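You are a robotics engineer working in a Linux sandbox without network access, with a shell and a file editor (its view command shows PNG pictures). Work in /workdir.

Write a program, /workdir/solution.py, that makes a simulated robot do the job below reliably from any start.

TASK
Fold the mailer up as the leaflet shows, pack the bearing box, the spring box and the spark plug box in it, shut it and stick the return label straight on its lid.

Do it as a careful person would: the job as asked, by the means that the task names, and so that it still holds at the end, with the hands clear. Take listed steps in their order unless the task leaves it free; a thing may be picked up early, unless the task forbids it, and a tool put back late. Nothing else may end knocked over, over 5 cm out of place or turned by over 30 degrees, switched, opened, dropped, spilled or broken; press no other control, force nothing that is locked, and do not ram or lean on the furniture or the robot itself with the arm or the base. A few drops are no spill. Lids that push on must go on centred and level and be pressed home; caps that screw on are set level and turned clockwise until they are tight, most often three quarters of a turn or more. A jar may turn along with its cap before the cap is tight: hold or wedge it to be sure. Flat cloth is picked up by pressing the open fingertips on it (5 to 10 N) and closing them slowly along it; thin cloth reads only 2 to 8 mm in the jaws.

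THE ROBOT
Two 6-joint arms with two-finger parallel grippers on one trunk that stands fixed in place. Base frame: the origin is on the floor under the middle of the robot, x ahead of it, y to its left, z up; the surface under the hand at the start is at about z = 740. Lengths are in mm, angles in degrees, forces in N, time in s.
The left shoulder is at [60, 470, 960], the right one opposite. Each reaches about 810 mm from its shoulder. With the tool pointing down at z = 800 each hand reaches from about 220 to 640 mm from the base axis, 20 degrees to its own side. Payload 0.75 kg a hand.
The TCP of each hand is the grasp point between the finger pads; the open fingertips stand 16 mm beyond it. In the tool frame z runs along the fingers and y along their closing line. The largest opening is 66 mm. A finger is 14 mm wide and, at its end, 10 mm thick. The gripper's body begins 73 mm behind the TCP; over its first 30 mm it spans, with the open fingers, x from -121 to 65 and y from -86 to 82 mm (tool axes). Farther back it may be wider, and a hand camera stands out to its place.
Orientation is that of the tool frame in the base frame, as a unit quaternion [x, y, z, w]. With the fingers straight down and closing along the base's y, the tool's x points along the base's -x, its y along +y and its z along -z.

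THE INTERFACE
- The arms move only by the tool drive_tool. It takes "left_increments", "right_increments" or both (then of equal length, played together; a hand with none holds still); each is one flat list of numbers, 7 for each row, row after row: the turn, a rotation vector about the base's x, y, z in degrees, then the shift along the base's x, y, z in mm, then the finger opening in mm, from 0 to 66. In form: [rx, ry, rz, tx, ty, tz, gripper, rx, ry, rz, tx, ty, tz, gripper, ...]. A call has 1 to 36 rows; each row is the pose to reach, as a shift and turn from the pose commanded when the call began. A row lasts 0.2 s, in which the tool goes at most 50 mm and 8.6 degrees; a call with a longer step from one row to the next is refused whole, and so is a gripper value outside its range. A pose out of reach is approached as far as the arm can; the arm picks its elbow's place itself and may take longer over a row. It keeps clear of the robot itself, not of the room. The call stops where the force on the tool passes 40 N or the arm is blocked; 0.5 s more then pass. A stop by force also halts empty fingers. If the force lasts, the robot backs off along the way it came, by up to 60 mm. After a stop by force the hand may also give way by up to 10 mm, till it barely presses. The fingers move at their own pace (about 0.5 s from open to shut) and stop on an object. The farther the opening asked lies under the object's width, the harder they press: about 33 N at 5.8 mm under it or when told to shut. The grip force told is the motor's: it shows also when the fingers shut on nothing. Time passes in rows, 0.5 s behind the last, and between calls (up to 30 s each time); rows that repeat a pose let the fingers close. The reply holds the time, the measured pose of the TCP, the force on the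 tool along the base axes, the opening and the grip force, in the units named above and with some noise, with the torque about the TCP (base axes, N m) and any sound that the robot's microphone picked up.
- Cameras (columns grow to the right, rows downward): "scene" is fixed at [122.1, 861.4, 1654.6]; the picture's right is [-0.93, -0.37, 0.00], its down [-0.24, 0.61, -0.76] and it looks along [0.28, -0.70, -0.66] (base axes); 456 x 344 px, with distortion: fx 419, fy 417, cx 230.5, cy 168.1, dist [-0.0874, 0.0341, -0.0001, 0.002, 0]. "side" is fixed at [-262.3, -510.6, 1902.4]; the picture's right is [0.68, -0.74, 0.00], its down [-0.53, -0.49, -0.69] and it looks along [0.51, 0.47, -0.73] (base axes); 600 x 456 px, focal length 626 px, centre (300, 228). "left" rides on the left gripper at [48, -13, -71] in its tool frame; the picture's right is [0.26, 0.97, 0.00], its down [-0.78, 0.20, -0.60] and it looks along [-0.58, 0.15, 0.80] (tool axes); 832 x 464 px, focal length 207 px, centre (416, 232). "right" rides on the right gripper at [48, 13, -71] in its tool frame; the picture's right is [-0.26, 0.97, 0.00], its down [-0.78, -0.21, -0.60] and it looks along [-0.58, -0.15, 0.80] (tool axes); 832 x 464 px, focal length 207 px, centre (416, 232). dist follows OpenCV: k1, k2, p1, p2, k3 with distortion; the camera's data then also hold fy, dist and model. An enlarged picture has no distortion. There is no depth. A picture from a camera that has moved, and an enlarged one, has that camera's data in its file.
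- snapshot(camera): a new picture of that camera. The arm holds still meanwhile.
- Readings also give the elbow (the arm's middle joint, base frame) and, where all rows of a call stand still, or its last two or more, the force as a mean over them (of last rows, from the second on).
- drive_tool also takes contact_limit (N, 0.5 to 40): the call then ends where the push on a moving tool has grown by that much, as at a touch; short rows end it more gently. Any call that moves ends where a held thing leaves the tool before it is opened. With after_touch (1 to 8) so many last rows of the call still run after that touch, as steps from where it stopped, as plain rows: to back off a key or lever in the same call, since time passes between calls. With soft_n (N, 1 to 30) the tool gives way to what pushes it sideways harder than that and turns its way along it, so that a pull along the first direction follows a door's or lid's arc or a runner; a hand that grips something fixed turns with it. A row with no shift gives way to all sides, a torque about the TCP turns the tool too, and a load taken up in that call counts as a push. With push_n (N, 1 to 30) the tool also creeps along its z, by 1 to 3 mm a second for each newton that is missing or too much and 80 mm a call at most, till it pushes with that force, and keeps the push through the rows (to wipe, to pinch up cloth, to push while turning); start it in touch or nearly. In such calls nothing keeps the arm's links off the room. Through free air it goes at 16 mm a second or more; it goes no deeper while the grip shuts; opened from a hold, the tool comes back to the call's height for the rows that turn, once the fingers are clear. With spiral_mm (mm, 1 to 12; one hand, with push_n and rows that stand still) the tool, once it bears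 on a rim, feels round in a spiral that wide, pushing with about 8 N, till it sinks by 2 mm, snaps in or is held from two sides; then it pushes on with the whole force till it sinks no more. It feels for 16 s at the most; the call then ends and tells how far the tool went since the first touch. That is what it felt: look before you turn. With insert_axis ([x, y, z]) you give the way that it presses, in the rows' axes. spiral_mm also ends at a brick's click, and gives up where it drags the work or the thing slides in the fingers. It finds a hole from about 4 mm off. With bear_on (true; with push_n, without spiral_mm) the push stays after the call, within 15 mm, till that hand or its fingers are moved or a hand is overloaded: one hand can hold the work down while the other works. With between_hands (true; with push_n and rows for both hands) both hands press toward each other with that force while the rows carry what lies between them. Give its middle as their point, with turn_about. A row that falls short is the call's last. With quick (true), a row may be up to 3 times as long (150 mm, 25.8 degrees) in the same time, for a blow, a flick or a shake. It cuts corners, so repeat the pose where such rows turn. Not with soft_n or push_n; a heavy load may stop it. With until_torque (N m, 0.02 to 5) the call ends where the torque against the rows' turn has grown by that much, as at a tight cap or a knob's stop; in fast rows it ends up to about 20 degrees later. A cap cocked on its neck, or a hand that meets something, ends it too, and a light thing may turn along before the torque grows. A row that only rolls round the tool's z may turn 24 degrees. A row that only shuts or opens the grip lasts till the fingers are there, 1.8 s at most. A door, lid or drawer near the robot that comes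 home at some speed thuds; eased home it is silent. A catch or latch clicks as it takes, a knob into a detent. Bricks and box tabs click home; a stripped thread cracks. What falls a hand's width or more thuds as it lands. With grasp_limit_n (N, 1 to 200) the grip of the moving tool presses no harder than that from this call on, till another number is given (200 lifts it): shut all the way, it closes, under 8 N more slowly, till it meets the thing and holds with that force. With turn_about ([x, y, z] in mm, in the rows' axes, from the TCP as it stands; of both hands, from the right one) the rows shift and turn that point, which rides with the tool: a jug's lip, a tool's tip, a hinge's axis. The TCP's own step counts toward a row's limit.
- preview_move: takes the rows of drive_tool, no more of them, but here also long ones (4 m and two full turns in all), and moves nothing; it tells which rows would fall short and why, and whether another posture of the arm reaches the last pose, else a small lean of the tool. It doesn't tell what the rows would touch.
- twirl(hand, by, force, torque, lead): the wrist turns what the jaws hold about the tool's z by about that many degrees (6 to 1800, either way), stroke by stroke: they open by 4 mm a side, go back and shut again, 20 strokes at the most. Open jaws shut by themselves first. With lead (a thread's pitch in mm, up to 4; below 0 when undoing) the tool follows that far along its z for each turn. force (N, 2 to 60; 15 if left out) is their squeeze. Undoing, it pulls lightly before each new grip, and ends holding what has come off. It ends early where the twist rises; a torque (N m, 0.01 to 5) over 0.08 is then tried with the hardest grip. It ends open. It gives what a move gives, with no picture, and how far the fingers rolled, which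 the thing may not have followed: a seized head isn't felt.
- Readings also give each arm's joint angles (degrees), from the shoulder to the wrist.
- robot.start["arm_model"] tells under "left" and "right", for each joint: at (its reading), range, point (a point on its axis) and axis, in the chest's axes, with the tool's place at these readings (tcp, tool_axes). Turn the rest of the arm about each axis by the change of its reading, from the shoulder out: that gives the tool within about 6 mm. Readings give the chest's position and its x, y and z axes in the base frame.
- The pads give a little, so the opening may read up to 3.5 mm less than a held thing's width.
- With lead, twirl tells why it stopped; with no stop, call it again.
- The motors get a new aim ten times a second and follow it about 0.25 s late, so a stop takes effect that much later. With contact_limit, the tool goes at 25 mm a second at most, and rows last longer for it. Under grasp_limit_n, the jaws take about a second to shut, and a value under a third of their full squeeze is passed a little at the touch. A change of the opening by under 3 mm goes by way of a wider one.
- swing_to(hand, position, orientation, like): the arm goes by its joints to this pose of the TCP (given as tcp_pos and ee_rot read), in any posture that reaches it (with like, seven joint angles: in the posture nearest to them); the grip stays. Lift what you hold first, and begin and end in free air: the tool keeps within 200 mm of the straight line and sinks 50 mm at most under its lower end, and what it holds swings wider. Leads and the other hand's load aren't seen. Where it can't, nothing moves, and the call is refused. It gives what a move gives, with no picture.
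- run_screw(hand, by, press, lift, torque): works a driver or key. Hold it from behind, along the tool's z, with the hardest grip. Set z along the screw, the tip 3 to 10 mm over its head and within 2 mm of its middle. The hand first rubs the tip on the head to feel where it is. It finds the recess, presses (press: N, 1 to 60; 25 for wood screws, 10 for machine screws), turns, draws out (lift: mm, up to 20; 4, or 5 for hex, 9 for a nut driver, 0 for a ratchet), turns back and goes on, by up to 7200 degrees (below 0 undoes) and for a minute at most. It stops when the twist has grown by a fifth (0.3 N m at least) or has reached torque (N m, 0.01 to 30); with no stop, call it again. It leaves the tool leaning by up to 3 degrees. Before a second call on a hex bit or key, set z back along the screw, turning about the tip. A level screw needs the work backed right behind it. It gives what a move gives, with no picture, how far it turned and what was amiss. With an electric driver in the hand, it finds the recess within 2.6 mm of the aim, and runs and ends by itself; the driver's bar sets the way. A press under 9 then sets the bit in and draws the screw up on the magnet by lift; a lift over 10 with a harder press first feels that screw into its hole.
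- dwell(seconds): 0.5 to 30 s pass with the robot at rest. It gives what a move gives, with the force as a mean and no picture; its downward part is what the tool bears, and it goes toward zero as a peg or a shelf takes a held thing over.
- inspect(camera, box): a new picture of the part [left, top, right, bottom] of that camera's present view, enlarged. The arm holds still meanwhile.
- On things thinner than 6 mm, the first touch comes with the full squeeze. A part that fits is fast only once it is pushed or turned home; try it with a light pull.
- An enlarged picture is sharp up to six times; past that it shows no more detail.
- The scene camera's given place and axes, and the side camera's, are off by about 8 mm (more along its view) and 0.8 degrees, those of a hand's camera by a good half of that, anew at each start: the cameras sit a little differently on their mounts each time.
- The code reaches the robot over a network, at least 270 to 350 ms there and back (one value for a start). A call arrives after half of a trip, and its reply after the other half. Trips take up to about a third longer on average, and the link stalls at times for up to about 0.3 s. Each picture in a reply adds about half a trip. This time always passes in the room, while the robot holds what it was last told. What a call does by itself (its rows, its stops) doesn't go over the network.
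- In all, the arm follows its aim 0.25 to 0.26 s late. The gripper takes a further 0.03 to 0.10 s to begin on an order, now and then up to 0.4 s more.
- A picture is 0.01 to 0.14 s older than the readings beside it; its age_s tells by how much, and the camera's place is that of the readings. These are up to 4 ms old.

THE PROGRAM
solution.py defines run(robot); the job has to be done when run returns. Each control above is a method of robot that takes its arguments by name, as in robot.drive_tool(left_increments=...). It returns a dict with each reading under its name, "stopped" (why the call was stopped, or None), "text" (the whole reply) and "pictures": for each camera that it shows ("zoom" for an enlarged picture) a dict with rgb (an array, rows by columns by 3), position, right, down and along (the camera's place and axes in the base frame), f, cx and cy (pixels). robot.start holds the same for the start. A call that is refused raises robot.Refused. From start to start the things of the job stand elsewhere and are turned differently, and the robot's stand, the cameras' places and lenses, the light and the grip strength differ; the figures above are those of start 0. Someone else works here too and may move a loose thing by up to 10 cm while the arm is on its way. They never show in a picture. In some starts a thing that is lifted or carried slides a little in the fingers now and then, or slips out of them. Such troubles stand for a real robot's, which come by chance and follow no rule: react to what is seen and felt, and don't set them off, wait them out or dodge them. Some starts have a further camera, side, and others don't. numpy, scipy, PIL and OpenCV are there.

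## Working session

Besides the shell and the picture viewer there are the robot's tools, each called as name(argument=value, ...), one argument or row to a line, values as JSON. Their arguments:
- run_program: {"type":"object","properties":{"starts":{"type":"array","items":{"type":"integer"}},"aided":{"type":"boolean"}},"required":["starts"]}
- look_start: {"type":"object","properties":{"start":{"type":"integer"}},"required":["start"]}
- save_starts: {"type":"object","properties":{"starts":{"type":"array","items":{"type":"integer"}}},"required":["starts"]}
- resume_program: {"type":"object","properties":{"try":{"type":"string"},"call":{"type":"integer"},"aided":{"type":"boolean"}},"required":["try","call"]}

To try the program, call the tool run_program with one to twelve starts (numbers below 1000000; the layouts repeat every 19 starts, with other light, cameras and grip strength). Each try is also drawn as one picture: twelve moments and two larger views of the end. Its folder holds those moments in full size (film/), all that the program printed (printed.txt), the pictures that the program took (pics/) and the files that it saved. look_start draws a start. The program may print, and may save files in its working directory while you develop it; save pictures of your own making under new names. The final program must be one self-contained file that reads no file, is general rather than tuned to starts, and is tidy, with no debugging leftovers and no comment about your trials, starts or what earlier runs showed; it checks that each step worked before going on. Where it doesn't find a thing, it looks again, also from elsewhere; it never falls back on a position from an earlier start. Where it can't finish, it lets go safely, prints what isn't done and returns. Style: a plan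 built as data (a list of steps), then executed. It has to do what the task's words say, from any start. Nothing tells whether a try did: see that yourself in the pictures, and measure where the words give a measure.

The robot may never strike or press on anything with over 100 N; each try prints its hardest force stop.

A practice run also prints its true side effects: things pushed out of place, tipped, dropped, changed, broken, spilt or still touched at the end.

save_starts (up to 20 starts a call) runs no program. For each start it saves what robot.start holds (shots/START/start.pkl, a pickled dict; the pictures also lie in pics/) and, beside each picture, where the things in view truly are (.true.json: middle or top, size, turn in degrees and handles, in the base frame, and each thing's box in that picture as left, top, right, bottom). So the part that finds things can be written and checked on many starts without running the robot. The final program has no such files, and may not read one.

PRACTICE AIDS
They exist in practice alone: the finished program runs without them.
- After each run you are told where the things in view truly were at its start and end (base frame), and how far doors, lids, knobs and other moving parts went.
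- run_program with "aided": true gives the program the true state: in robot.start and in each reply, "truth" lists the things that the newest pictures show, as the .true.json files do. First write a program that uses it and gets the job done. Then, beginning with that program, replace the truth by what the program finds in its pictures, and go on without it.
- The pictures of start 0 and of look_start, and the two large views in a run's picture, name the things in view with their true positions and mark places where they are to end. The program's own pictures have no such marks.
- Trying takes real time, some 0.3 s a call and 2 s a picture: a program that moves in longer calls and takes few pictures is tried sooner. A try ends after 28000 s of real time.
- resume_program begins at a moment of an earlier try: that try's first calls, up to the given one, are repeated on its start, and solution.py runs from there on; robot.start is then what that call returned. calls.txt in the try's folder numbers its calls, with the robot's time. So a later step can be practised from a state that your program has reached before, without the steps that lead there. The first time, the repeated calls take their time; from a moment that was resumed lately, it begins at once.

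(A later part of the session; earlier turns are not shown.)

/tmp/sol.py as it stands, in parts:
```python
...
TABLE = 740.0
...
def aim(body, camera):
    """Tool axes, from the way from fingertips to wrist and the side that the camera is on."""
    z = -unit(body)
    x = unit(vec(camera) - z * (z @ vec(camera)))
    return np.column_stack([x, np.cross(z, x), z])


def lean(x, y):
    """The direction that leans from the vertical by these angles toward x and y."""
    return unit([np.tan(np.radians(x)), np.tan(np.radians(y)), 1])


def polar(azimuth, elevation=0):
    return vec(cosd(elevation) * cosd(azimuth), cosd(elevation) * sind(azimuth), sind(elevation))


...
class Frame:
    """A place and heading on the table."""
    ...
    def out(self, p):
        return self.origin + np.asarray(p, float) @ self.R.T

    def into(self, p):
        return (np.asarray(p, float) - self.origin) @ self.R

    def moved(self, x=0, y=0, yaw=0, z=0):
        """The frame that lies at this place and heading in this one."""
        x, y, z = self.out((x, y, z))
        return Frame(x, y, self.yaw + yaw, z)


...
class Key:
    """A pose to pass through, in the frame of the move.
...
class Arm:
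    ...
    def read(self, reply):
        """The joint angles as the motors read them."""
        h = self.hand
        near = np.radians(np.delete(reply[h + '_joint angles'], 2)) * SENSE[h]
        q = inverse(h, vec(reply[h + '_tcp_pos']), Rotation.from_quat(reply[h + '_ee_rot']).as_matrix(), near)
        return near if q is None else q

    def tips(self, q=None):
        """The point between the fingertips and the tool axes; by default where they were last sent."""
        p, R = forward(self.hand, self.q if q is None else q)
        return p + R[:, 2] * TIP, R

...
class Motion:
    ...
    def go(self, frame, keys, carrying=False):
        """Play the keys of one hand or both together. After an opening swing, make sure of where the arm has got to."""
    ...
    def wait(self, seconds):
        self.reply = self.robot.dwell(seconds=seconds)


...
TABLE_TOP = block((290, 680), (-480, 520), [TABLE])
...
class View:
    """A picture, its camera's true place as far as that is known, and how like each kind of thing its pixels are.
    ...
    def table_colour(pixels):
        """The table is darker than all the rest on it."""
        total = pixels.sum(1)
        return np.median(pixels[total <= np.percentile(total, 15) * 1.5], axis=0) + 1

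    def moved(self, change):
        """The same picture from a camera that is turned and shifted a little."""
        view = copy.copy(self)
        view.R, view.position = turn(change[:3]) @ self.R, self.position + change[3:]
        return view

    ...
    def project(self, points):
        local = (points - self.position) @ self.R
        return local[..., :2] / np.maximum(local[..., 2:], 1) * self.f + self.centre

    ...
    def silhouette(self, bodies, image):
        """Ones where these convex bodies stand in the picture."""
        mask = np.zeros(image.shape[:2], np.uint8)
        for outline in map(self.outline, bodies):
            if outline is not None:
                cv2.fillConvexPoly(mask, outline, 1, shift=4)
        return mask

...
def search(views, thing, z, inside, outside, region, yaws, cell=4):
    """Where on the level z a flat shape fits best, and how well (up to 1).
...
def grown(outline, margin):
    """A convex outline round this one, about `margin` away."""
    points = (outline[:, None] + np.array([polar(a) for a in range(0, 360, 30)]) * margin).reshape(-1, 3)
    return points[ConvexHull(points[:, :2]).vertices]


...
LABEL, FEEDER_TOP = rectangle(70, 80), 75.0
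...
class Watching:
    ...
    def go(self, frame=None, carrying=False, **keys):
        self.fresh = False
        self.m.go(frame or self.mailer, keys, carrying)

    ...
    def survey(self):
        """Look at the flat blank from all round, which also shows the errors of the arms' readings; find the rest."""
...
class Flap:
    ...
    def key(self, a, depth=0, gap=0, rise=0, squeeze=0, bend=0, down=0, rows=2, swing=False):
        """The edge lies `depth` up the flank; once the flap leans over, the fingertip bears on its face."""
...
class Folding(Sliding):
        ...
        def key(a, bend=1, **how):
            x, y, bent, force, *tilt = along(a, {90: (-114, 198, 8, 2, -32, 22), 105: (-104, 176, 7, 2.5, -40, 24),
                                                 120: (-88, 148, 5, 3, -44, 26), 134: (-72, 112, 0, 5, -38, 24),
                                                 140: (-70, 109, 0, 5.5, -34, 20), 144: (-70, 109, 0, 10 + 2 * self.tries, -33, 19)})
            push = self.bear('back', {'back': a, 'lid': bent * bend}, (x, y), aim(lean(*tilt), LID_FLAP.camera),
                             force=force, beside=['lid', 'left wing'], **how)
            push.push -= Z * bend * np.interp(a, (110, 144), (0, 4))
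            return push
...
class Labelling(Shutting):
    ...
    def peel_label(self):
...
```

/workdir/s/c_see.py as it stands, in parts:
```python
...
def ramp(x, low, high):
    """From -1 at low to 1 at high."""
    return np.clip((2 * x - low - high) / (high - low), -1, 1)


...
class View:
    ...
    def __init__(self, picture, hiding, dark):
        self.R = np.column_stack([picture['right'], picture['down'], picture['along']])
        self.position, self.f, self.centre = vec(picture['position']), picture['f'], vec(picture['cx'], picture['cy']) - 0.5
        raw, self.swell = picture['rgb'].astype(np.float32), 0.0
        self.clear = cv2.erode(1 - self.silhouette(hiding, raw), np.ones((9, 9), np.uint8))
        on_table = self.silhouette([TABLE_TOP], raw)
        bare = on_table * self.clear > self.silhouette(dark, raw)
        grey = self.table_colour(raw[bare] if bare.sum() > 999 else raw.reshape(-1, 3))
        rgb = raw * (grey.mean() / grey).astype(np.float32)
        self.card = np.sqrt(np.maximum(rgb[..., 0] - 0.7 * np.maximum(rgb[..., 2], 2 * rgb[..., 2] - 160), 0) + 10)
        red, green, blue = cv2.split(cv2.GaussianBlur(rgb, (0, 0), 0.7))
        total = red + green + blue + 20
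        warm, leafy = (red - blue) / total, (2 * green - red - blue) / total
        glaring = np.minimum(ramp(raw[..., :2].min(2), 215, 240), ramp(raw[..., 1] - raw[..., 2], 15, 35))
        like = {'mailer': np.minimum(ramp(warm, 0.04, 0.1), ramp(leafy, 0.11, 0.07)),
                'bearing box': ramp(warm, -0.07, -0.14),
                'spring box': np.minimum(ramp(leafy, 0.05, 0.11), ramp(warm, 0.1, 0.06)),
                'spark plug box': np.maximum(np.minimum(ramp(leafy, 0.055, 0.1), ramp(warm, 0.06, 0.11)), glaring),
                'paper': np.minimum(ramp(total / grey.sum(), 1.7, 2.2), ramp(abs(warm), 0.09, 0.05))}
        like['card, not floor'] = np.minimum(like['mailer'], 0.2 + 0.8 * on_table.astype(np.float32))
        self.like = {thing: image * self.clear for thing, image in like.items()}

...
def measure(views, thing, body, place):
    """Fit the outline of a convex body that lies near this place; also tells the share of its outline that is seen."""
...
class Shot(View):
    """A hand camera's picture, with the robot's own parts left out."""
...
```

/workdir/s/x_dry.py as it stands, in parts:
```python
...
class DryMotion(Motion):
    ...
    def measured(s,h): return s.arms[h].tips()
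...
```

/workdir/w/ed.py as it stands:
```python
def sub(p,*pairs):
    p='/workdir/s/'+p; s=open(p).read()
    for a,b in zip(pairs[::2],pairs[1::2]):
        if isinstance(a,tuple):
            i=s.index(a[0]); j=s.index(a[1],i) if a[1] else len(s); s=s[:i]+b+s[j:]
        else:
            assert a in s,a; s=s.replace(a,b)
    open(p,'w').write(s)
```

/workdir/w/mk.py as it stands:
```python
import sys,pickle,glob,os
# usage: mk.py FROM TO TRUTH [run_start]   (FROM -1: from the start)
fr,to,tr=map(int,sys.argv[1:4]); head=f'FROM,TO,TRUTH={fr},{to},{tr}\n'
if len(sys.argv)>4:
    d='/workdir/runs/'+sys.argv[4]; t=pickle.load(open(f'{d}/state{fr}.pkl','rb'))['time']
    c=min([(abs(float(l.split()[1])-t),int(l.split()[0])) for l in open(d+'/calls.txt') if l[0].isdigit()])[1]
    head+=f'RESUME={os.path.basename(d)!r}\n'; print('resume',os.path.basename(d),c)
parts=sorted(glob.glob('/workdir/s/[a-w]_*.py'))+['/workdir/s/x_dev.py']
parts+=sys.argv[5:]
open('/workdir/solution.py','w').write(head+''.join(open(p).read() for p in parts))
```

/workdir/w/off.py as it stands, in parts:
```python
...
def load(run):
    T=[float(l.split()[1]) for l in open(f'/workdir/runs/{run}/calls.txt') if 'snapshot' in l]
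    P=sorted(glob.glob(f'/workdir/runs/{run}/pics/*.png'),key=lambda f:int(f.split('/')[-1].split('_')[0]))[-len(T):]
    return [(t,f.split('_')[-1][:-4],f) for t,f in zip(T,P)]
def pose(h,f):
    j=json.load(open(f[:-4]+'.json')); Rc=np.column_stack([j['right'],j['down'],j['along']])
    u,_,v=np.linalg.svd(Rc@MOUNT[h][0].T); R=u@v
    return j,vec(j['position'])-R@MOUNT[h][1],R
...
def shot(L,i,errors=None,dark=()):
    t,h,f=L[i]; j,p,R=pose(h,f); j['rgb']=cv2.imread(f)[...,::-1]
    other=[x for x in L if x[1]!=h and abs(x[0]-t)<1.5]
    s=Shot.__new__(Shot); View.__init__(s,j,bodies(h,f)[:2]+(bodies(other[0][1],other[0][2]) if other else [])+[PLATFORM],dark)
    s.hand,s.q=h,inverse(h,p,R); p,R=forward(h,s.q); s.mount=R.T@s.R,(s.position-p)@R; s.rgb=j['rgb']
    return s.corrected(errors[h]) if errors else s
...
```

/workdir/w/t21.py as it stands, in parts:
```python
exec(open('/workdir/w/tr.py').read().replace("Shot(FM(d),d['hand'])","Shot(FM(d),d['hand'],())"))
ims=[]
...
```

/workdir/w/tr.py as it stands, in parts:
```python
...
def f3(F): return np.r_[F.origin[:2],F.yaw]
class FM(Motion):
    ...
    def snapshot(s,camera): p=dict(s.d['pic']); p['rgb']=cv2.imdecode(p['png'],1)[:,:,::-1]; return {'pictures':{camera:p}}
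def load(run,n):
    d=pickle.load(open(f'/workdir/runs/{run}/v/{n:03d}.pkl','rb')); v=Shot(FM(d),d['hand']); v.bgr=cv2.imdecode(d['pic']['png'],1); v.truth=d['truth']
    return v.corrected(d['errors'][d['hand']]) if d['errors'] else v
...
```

View /tmp/a.png

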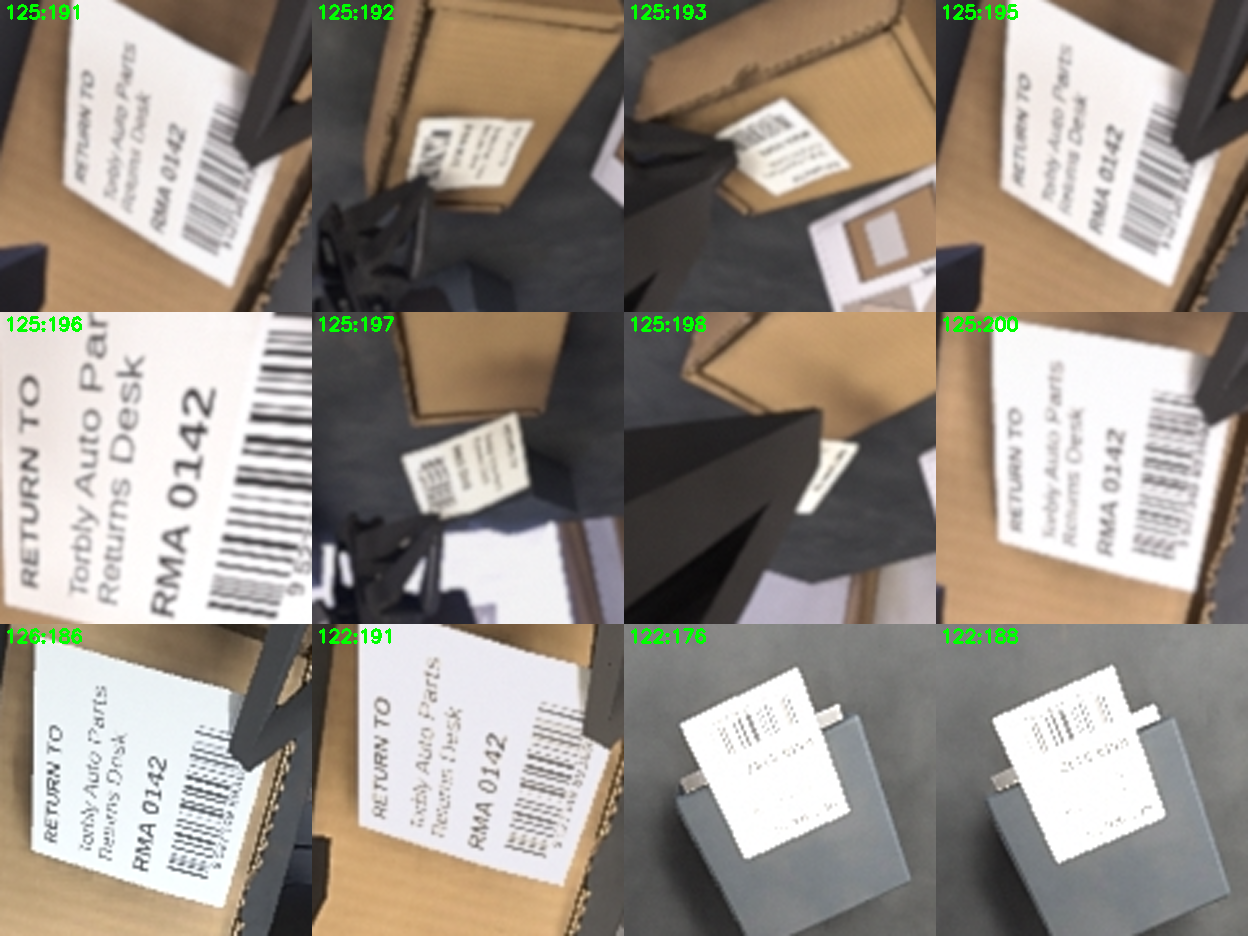

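```bash
cd /workdir; ls runs | grep ^072; sed -n '/^def experiment/,$p' runs/072_start*/solution.py | head -60; head -30 $(ls -d runs/072_start* | head -1)/printed.txt | cut -c1-200; for k in 120 121 122 123 124 125 126 127 128 129 130 131; do sed -n '/^== 35/,/^== 36/p' runs/077_start$k/log.txt | grep -E "r\[1[3-9],-[23][0-9],-?[0-9]\] |r\[[5-7][0-9],-[4-6][0-9],(4|5)[0-9]\]|l\[-?[0-9],2[0-9],[0-9]\]|r\[[3-8][0-9],-[3-9][0-9],(9|10)[0-9]\]" | head -5 | awk '{$1="";printf "%s |",$0}'; echo " $k"; done
```

```text
072_start0
072_start1
072_start12
072_start13
072_start14
072_start2
072_start3
072_start4
072_start6
072_start7
072_start8
072_start9
def experiment(j,plan):
    global JAW_SLOPE
    d,T,mode=VAR[int(os.getcwd().split('start')[-1])]; print(d,T,mode)
    j.i=0; j.survey(); j.i=35
    ys=np.arange(-30,220,5); y=min(ys,key=lambda y:abs(j.mailer.out((0,y,0))[0]-420)); c=j.mailer.out((0,y,0))
    spot=Frame(c[0],c[1],-90,TABLE+3)
    j.label_grip=max(itertools.product((65,),(-1,1)),key=j.label_room); key=j.label_key
    for g in sorted(itertools.product(range(0,76,5),(-1,1)),key=lambda g:abs(g[0]-65)+(g[1]>0)):
        j.label_grip=g
        if j.m.can('right',j.label,[key((0,0,30),66,60,swing=True),key(),key(Z*90)]) and j.label_room(g)>-3: break
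    print('grip',j.label_grip,'spot',f3(spot))
    j.go(j.label, right=[key((0, 0, 0), 26, 60,swing=True)])
    j.go(j.label, right=[key((0, d, 0), 26, 30), key((0, d-3, 0), 26, rows=4), key((0,d,0),rows=5), key((0,d,0),rows=2)])
    j.go(j.label, True, right=[key((0, d, 8), rows=3), key((0, 3+d, 25), rows=5), key((0, 8+d, 50), rows=6), key((0, 5+d, 90), rows=6)])
    if T: j.m.wait(T)
    def pr(tag,snap=False):
        s=''
        if snap:
            r=j.m.robot.snapshot(camera='right'); T={t['name']:t for t in r['truth']}; L=T.get('return label',{}); m=T.get('mailer',{})
            s=f"label {spot.into(L['centre']).round() if L else ''} {L.get('yaw')} {L.get('tilt')} mailer {m.get('centre')}"
        print(tag,f"e{spot.R.T@(j.m.measured('right')[0]-j.m.arms['right'].tips()[0])} F{spot.R.T@j.m.reply['right_force']}",s)
    JAW_SLOPE=40.0; z=34 if mode in('shear','-y','twist','up') else 15
    j.go(spot,True,right=[key((0,d,100),swing=True),key((0,d,z+15)),key((0,d,z),rows=4)],left=[Key((-60, 10, 110), aim(lean(-30, 0), -X), 0, swing=True)]); pr('low',1)
    j.go(spot, left=[Key((-5, 18, 30)), Key((-5, 18, 2), rows=4), Key(push=-Z * 24, rows=4),Key(push=-Z * 24, rows=3)]); pr('pin',1)
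    j.go(spot, right=[key((0,d,z+4),10,rows=3),Key(rows=2)]); pr('open',1)
    k=key((0,d,z+4),10); way=polar(j.label_grip[0]-90); R=k.R
    if mode=='-y': way=-Y
    if mode=='up': way=unit(way+Z)
    if mode=='steep': JAW_SLOPE=70.0; R=key().R
    if mode[:4]=='roll': R=R@turn(Z*(25 if mode[4]=='+' else -25))
    if mode=='twist': R=turn(Z*25)@R
    if R is not k.R: j.go(spot,right=[Key(k.p,R,rows=8)]); pr('turned',1)
    for s in (4,8,12,16,20,25,30,40):
        j.go(spot,right=[Key(k.p+way*s,rows=2)]); pr(s,s in(12,20,40))
FROM,TO,TRUTH=-1,99,0
import copy
import functools
import itertools
import re

import cv2
import numpy as np
from scipy.optimize import least_squares
from scipy.spatial import ConvexHull
from scipy.spatial.distance import cdist
from scipy.spatial.transform import Rotation

HANDS = ('left', 'right')
TABLE = 740.0
X, Y, Z = np.eye(3)


class Failed(Exception):
    """A step did not come off."""


# ---------------------------------------------------------------- geometry

def vec(*a):
    return np.array(a, float).ravel()
0 0 shear
grip (65, -1) spot [422.3 -15.1 -90. ]
low e[-2.3 -2.4  0.8] F[ 4.  -3.7  4.2] label [-0.  5. 24.] -82.0 37 mailer [374.0, -22.0, 741.0]
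pin e[-2.5 -0.9  0.2] F[ 3.1 -1.7  2.6] label [ 5.  4. 24.] -85.0 48 mailer [374.0, -22.0, 742.0]
open e[-2.4  0.2  1.3] F[-4.2  3.8 -5.3] label [ 5.  5. 26.] -85.0 39 mailer [374.0, -22.0, 742.0]
4 e[-0.7 -0.1  0.8] F[-5.4  4.1 -4.2] 
8 e[-0.5  0.   0.7] F[-6.2  5.  -4.8] 
12 e[-1.1 -0.   0.8] F[-5.1  3.6 -4. ] label [ 8.  3. 21.] -85.0 32 mailer [374.0, -22.0, 742.0]
16 e[-1.  -0.5  1.1] F[-5.9  4.6 -5.1] 
20 e[-1.   0.2  0.6] F[-4.5  4.1 -4.3] label [ 8.  2. 18.] -85.0 31 mailer [374.0, -22.0, 742.0]
25 e[-0.5 -0.  -0.1] F[-4.6  2.9 -4.7] 
30 e[-0.6 -0.2  1.1] F[-4.4  3.2 -5.2] 
40 e[-1.3  0.5  0.9] F[-4.3  3.7 -4.1] label [ 8.  2. 17.] -85.0 29 mailer [374.0, -22.0, 742.0]
 r[66,-50,52] e[0,1,1] g66 F3 | r[14,-29,3] e[-2,-2,3] F16 | l[0,22,3] e[0,0,1] F19 | r[75,-55,106] e[0,0,1] g9 F5 | 120
 r[67,-51,51] e[0,-1,-1] g66 F3 | r[15,-27,3] e[-1,0,3] F19 | l[0,21,5] e[0,-1,3] F22 | r[75,-54,104] e[0,1,-1] g9 F5 | 121
 r[71,-42,49] e[1,0,-3] g66 F3 | r[15,-29,1] e[-1,-2,1] F19 | r[16,-28,9] e[0,-2,-3] F6 | l[-2,20,3] e[-2,-2,1] F22 | r[78,-44,102] e[-1,0,-3] g10 F5 | 122
 r[66,-49,53] e[0,2,2] g66 F4 | r[15,-26,4] e[-1,1,4] F16 | l[1,21,5] e[1,-1,3] F21 | r[73,-56,103] e[-2,-1,-2] g10 F5 | 123
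 r[64,-56,53] e[0,-1,1] g66 F3 | r[14,-26,6] e[-2,1,6] F12 | l[-1,21,4] e[-1,-1,2] F21 | r[73,-60,105] e[1,0,0] g10 F5 | 124
 r[66,-51,51] e[-1,-1,0] g66 F2 | r[17,-26,2] e[1,1,2] F8 | l[1,20,5] e[1,-2,3] F24 | l[1,22,5] e[1,0,3] F20 | r[74,-55,104] e[-1,-1,-1] g10 F4 | 125
 r[67,-51,50] e[0,0,-1] g66 F3 | r[18,-28,-3] e[2,-1,-3] g8 F12 | r[17,-27,9] e[1,-1,-3] F5 | l[-1,23,4] e[-1,1,2] F19 | 126
 r[67,-50,54] e[0,0,3] g66 F3 | r[15,-28,3] e[-1,-1,3] F15 | l[0,21,4] e[0,-1,2] F21 | r[76,-55,104] e[0,0,-1] g10 F6 | 127
 r[67,-50,51] e[0,0,0] g66 F3 | r[16,-26,3] e[0,1,3] F14 | l[-1,21,4] e[-1,-1,2] F22 | r[75,-55,104] e[0,-1,-1] g10 F4 | 128
 r[63,-59,52] e[1,0,0] g66 F3 | r[14,-27,5] e[-2,0,5] F13 | l[0,21,4] e[0,-1,2] F20 | r[68,-65,104] e[-1,0,-1] g10 F6 | 129
 r[68,-51,51] e[1,0,-1] g65 F3 | r[15,-28,4] e[-1,-1,4] F15 | l[0,21,4] e[0,-1,2] F21 | r[73,-55,104] e[-2,0,-1] g10 F6 | 130
 r[14,-28,2] e[-2,-1,2] F10 | l[0,21,4] e[0,-1,2] F20 | r[78,-44,103] e[-1,0,-2] g10 F4 | 131
```

```bash
cd /workdir; cat > w/t22.py <<'E'
exec(open('/workdir/w/off.py').read())
# table brightness and label score in the overview before the peel, all runs
for run in sorted(r for r in os.listdir('/workdir/runs') if r[:3] in('074','075','076')):
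    L=load(run); J=[pose(h,f)[0] for t,h,f in L]
    i=[i for i,(t,h,f) in enumerate(L) if h=='right' and J[i]['position'][2]>1140 and t>L[-1][0]-330][0]
    im=cv2.imread(L[i][2]).astype(float); v=shot(L,i)
    on=v.silhouette([TABLE_TOP],im)*v.clear>0; g=View.table_colour(im[on])
    p,s=search([v], 'paper', TABLE + FEEDER_TOP, [LABEL], [grown(LABEL, 20)],((230, 760), (-600, -150)), range(-156, -22, 4))
    c=v.project(p.moved(z=75).origin).astype(int); lab=im[c[1]-12:c[1]+12,c[0]-12:c[0]+12].reshape(-1,3)
    print(run[9:],int(g.sum()),int(np.percentile(im[on].sum(1),85)),np.median(lab,0).astype(int),round(s,2),end=' | ')
E
cat s/[a-w]_*.py > /tmp/sol.py; SOL=/tmp/sol.py python3 w/t22.py
```

```text
57 226 246 [236 237 236] 0.74 | 58 176 198 [175 180 180] 0.75 | 59 290 341 [249 255 255] 0.69 | 60 251 311 [242 245 245] 0.74 | 61 280 322 [253 255 255] 0.71 | 62 157 185 [166 175 182] 0.76 | 63 228 271 [235 230 209] 0.75 | 64 241 302 [227 231 236] 0.76 | 65 249 277 [252 255 255] 0.73 | 66 290 351 [255 255 250] 0.76 | 67 264 305 [233 229 226] 0.75 | 68 213 369 [238 239 241] 0.76 | 69 211 240 [233 240 247] 0.68 | 70 287 349 [251 255 255] 0.74 | 71 224 259 [203 220 226] 0.78 | 72 236 289 [223 235 231] 0.72 | 73 165 195 [204 198 198] 0.76 | 74 264 298 [226 235 245] 0.73 | 75 311 393 [254 255 255] 0.74 | 88 218 244 [224 236 241] 0.67 | 89 198 241 [210 210 214] 0.78 | 91 244 280 [215 222 222] 0.71 | 93 238 271 [240 248 246] 0.7 | 94 230 282 [243 255 255] 0.71 | 108 217 251 [232 241 247] 0.78 | 113 143 190 [212 204 206] 0.73 | 76 262 297 [235 250 253] 0.72 | 77 296 344 [227 239 245] 0.74 | 78 292 361 [213 229 242] 0.66 | 79 269 307 [253 255 255] 0.54 | 80 241 291 [232 238 245] 0.75 | 81 314 371 [254 255 255] 0.72 | 86 302 390 [254 251 248] 0.71 | 87 199 324 [207 217 220] 0.78 |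 90 247 277 [232 234 236] 0.78 | 92 220 261 [218 231 235] 0.78 | 
```

```bash
cd /workdir; cat > /tmp/e.py <<'E'
exec(open('w/ed.py').read())
sub('c_see.py',"""                'paper': np.minimum(ramp(total / grey.sum(), 1.7, 2.2), ramp(abs(warm), 0.09, 0.05))}""",
"""                'paper': np.maximum(np.minimum(ramp(total / grey.sum(), 1.7, 2.2), ramp(abs(warm), 0.09, 0.05)), dazzling)}""",
"""        like = {'mailer'""","""        dazzling = ramp(raw.min(2), 215, 240)
        like = {'mailer'""")
E
python3 /tmp/e.py; cat s/[a-w]_*.py > /tmp/sol.py; SOL=/tmp/sol.py python3 w/t22.py | tr '|' '\n' | awk '{printf "%s:%s ",$1,$NF}'
cat > w/t23.py <<'E'
exec(open('/workdir/w/tr.py').read().replace("Shot(FM(d),d['hand'])","Shot(FM(d),d['hand'],())"))
for n in (176,180,184,188):
    v=load('077_start122',n); p,s=search([v], 'paper', TABLE + FEEDER_TOP, [LABEL], [grown(LABEL, 20)],((230, 760), (-600, -150)), range(-156, -22, 4))
    q,seen=measure([v],'paper',LABEL,p.moved(z=75)); im=v.bgr.astype(float); print(View.table_colour(im[v.silhouette([TABLE_TOP],im)*v.clear>0]),f3(q),round(s,2),round(seen,2))
E
python3 w/t23.py
cat > w/glue.py <<'E'

def experiment(j,plan):
    global JAW_SLOPE
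    K=int(re.findall(r'\d+',os.getcwd())[-1])//19
    j.i=0; j.survey(); j.i=35
    ys=np.arange(-30,220,5); y=min(ys,key=lambda y:abs(j.mailer.out((0,y,0))[0]-400)); c=j.mailer.out((60,y,0))
    spot=Frame(c[0],c[1],-90,TABLE+3); true=j.mailer; j.mailer=Frame(370,20,-91); j.peel_label(); j.mailer=true; key=j.label_key
    print('grip',j.label_grip,'spot',f3(spot))
    j.m.wait(25)
    def pr(tag,snap=False):
        s=''; L=None
        if snap:
            r=j.m.robot.snapshot(camera='right'); T={t['name']:t for t in r['truth']}; L=T.get('return label',{}); m=T.get('mailer',{})
            s=f"label {spot.into(L['centre']).round() if L else ''} {L.get('yaw')} {L.get('tilt')}"
        print(tag,f"e{(spot.R.T@(j.m.measured('right')[0]-j.m.arms['right'].tips()[0])).round()} F{(spot.R.T@j.m.reply['right_force']).round()}",s)
    JAW_SLOPE=36.0; z=30
    j.go(spot,True,right=[key((0,0,100),swing=True),key((0,0,z+15)),key((0,0,z),rows=4)],left=[Key((-60, 10, 110), aim(lean(-30, 0), -X), 0, swing=True)]); pr('low',1)
    j.go(spot, left=[Key((-5, 18, 30)), Key((-5, 18, 2), rows=4), Key(push=-Z * 20, rows=4),Key(push=-Z * 20, rows=3)])
    j.go(spot, right=[key((0,0,z+4),10,rows=3),Key(rows=2)]); pr('open',1)
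    k=key((0,0,z+4),10); way=polar(j.label_grip[0]-90)
    for s in (10,20,35):
        j.go(spot,right=[Key(k.p+way*s,rows=4)]); pr(s,s>10)
E
python3 w/mk.py -1 99 0; cat w/glue.py >> solution.py
```

```text
57:0.74 58:0.75 59:0.69 60:0.74 61:0.71 62:0.76 63:0.75 64:0.76 65:0.74 66:0.76 67:0.75 68:0.76 69:0.68 70:0.74 71:0.78 72:0.72 73:0.76 74:0.73 75:0.74 88:0.67 89:0.78 91:0.71 93:0.7 94:0.71 108:0.78 113:0.73 76:0.72 77:0.74 78:0.66 79:0.72 80:0.75 81:0.73 86:0.72 87:0.78 90:0.78 92:0.78 :  [131. 132. 132.] [ 442.7 -316.7  -83. ] 0.73 1.0
[137. 139. 139.] [ 443.4 -316.4  -83.1] 0.73 0.98
[135. 137. 137.] [ 443.1 -316.8  -83. ] 0.74 0.98
[130. 132. 132.] [ 443.  -316.5  -83.1] 0.73 0.98
```

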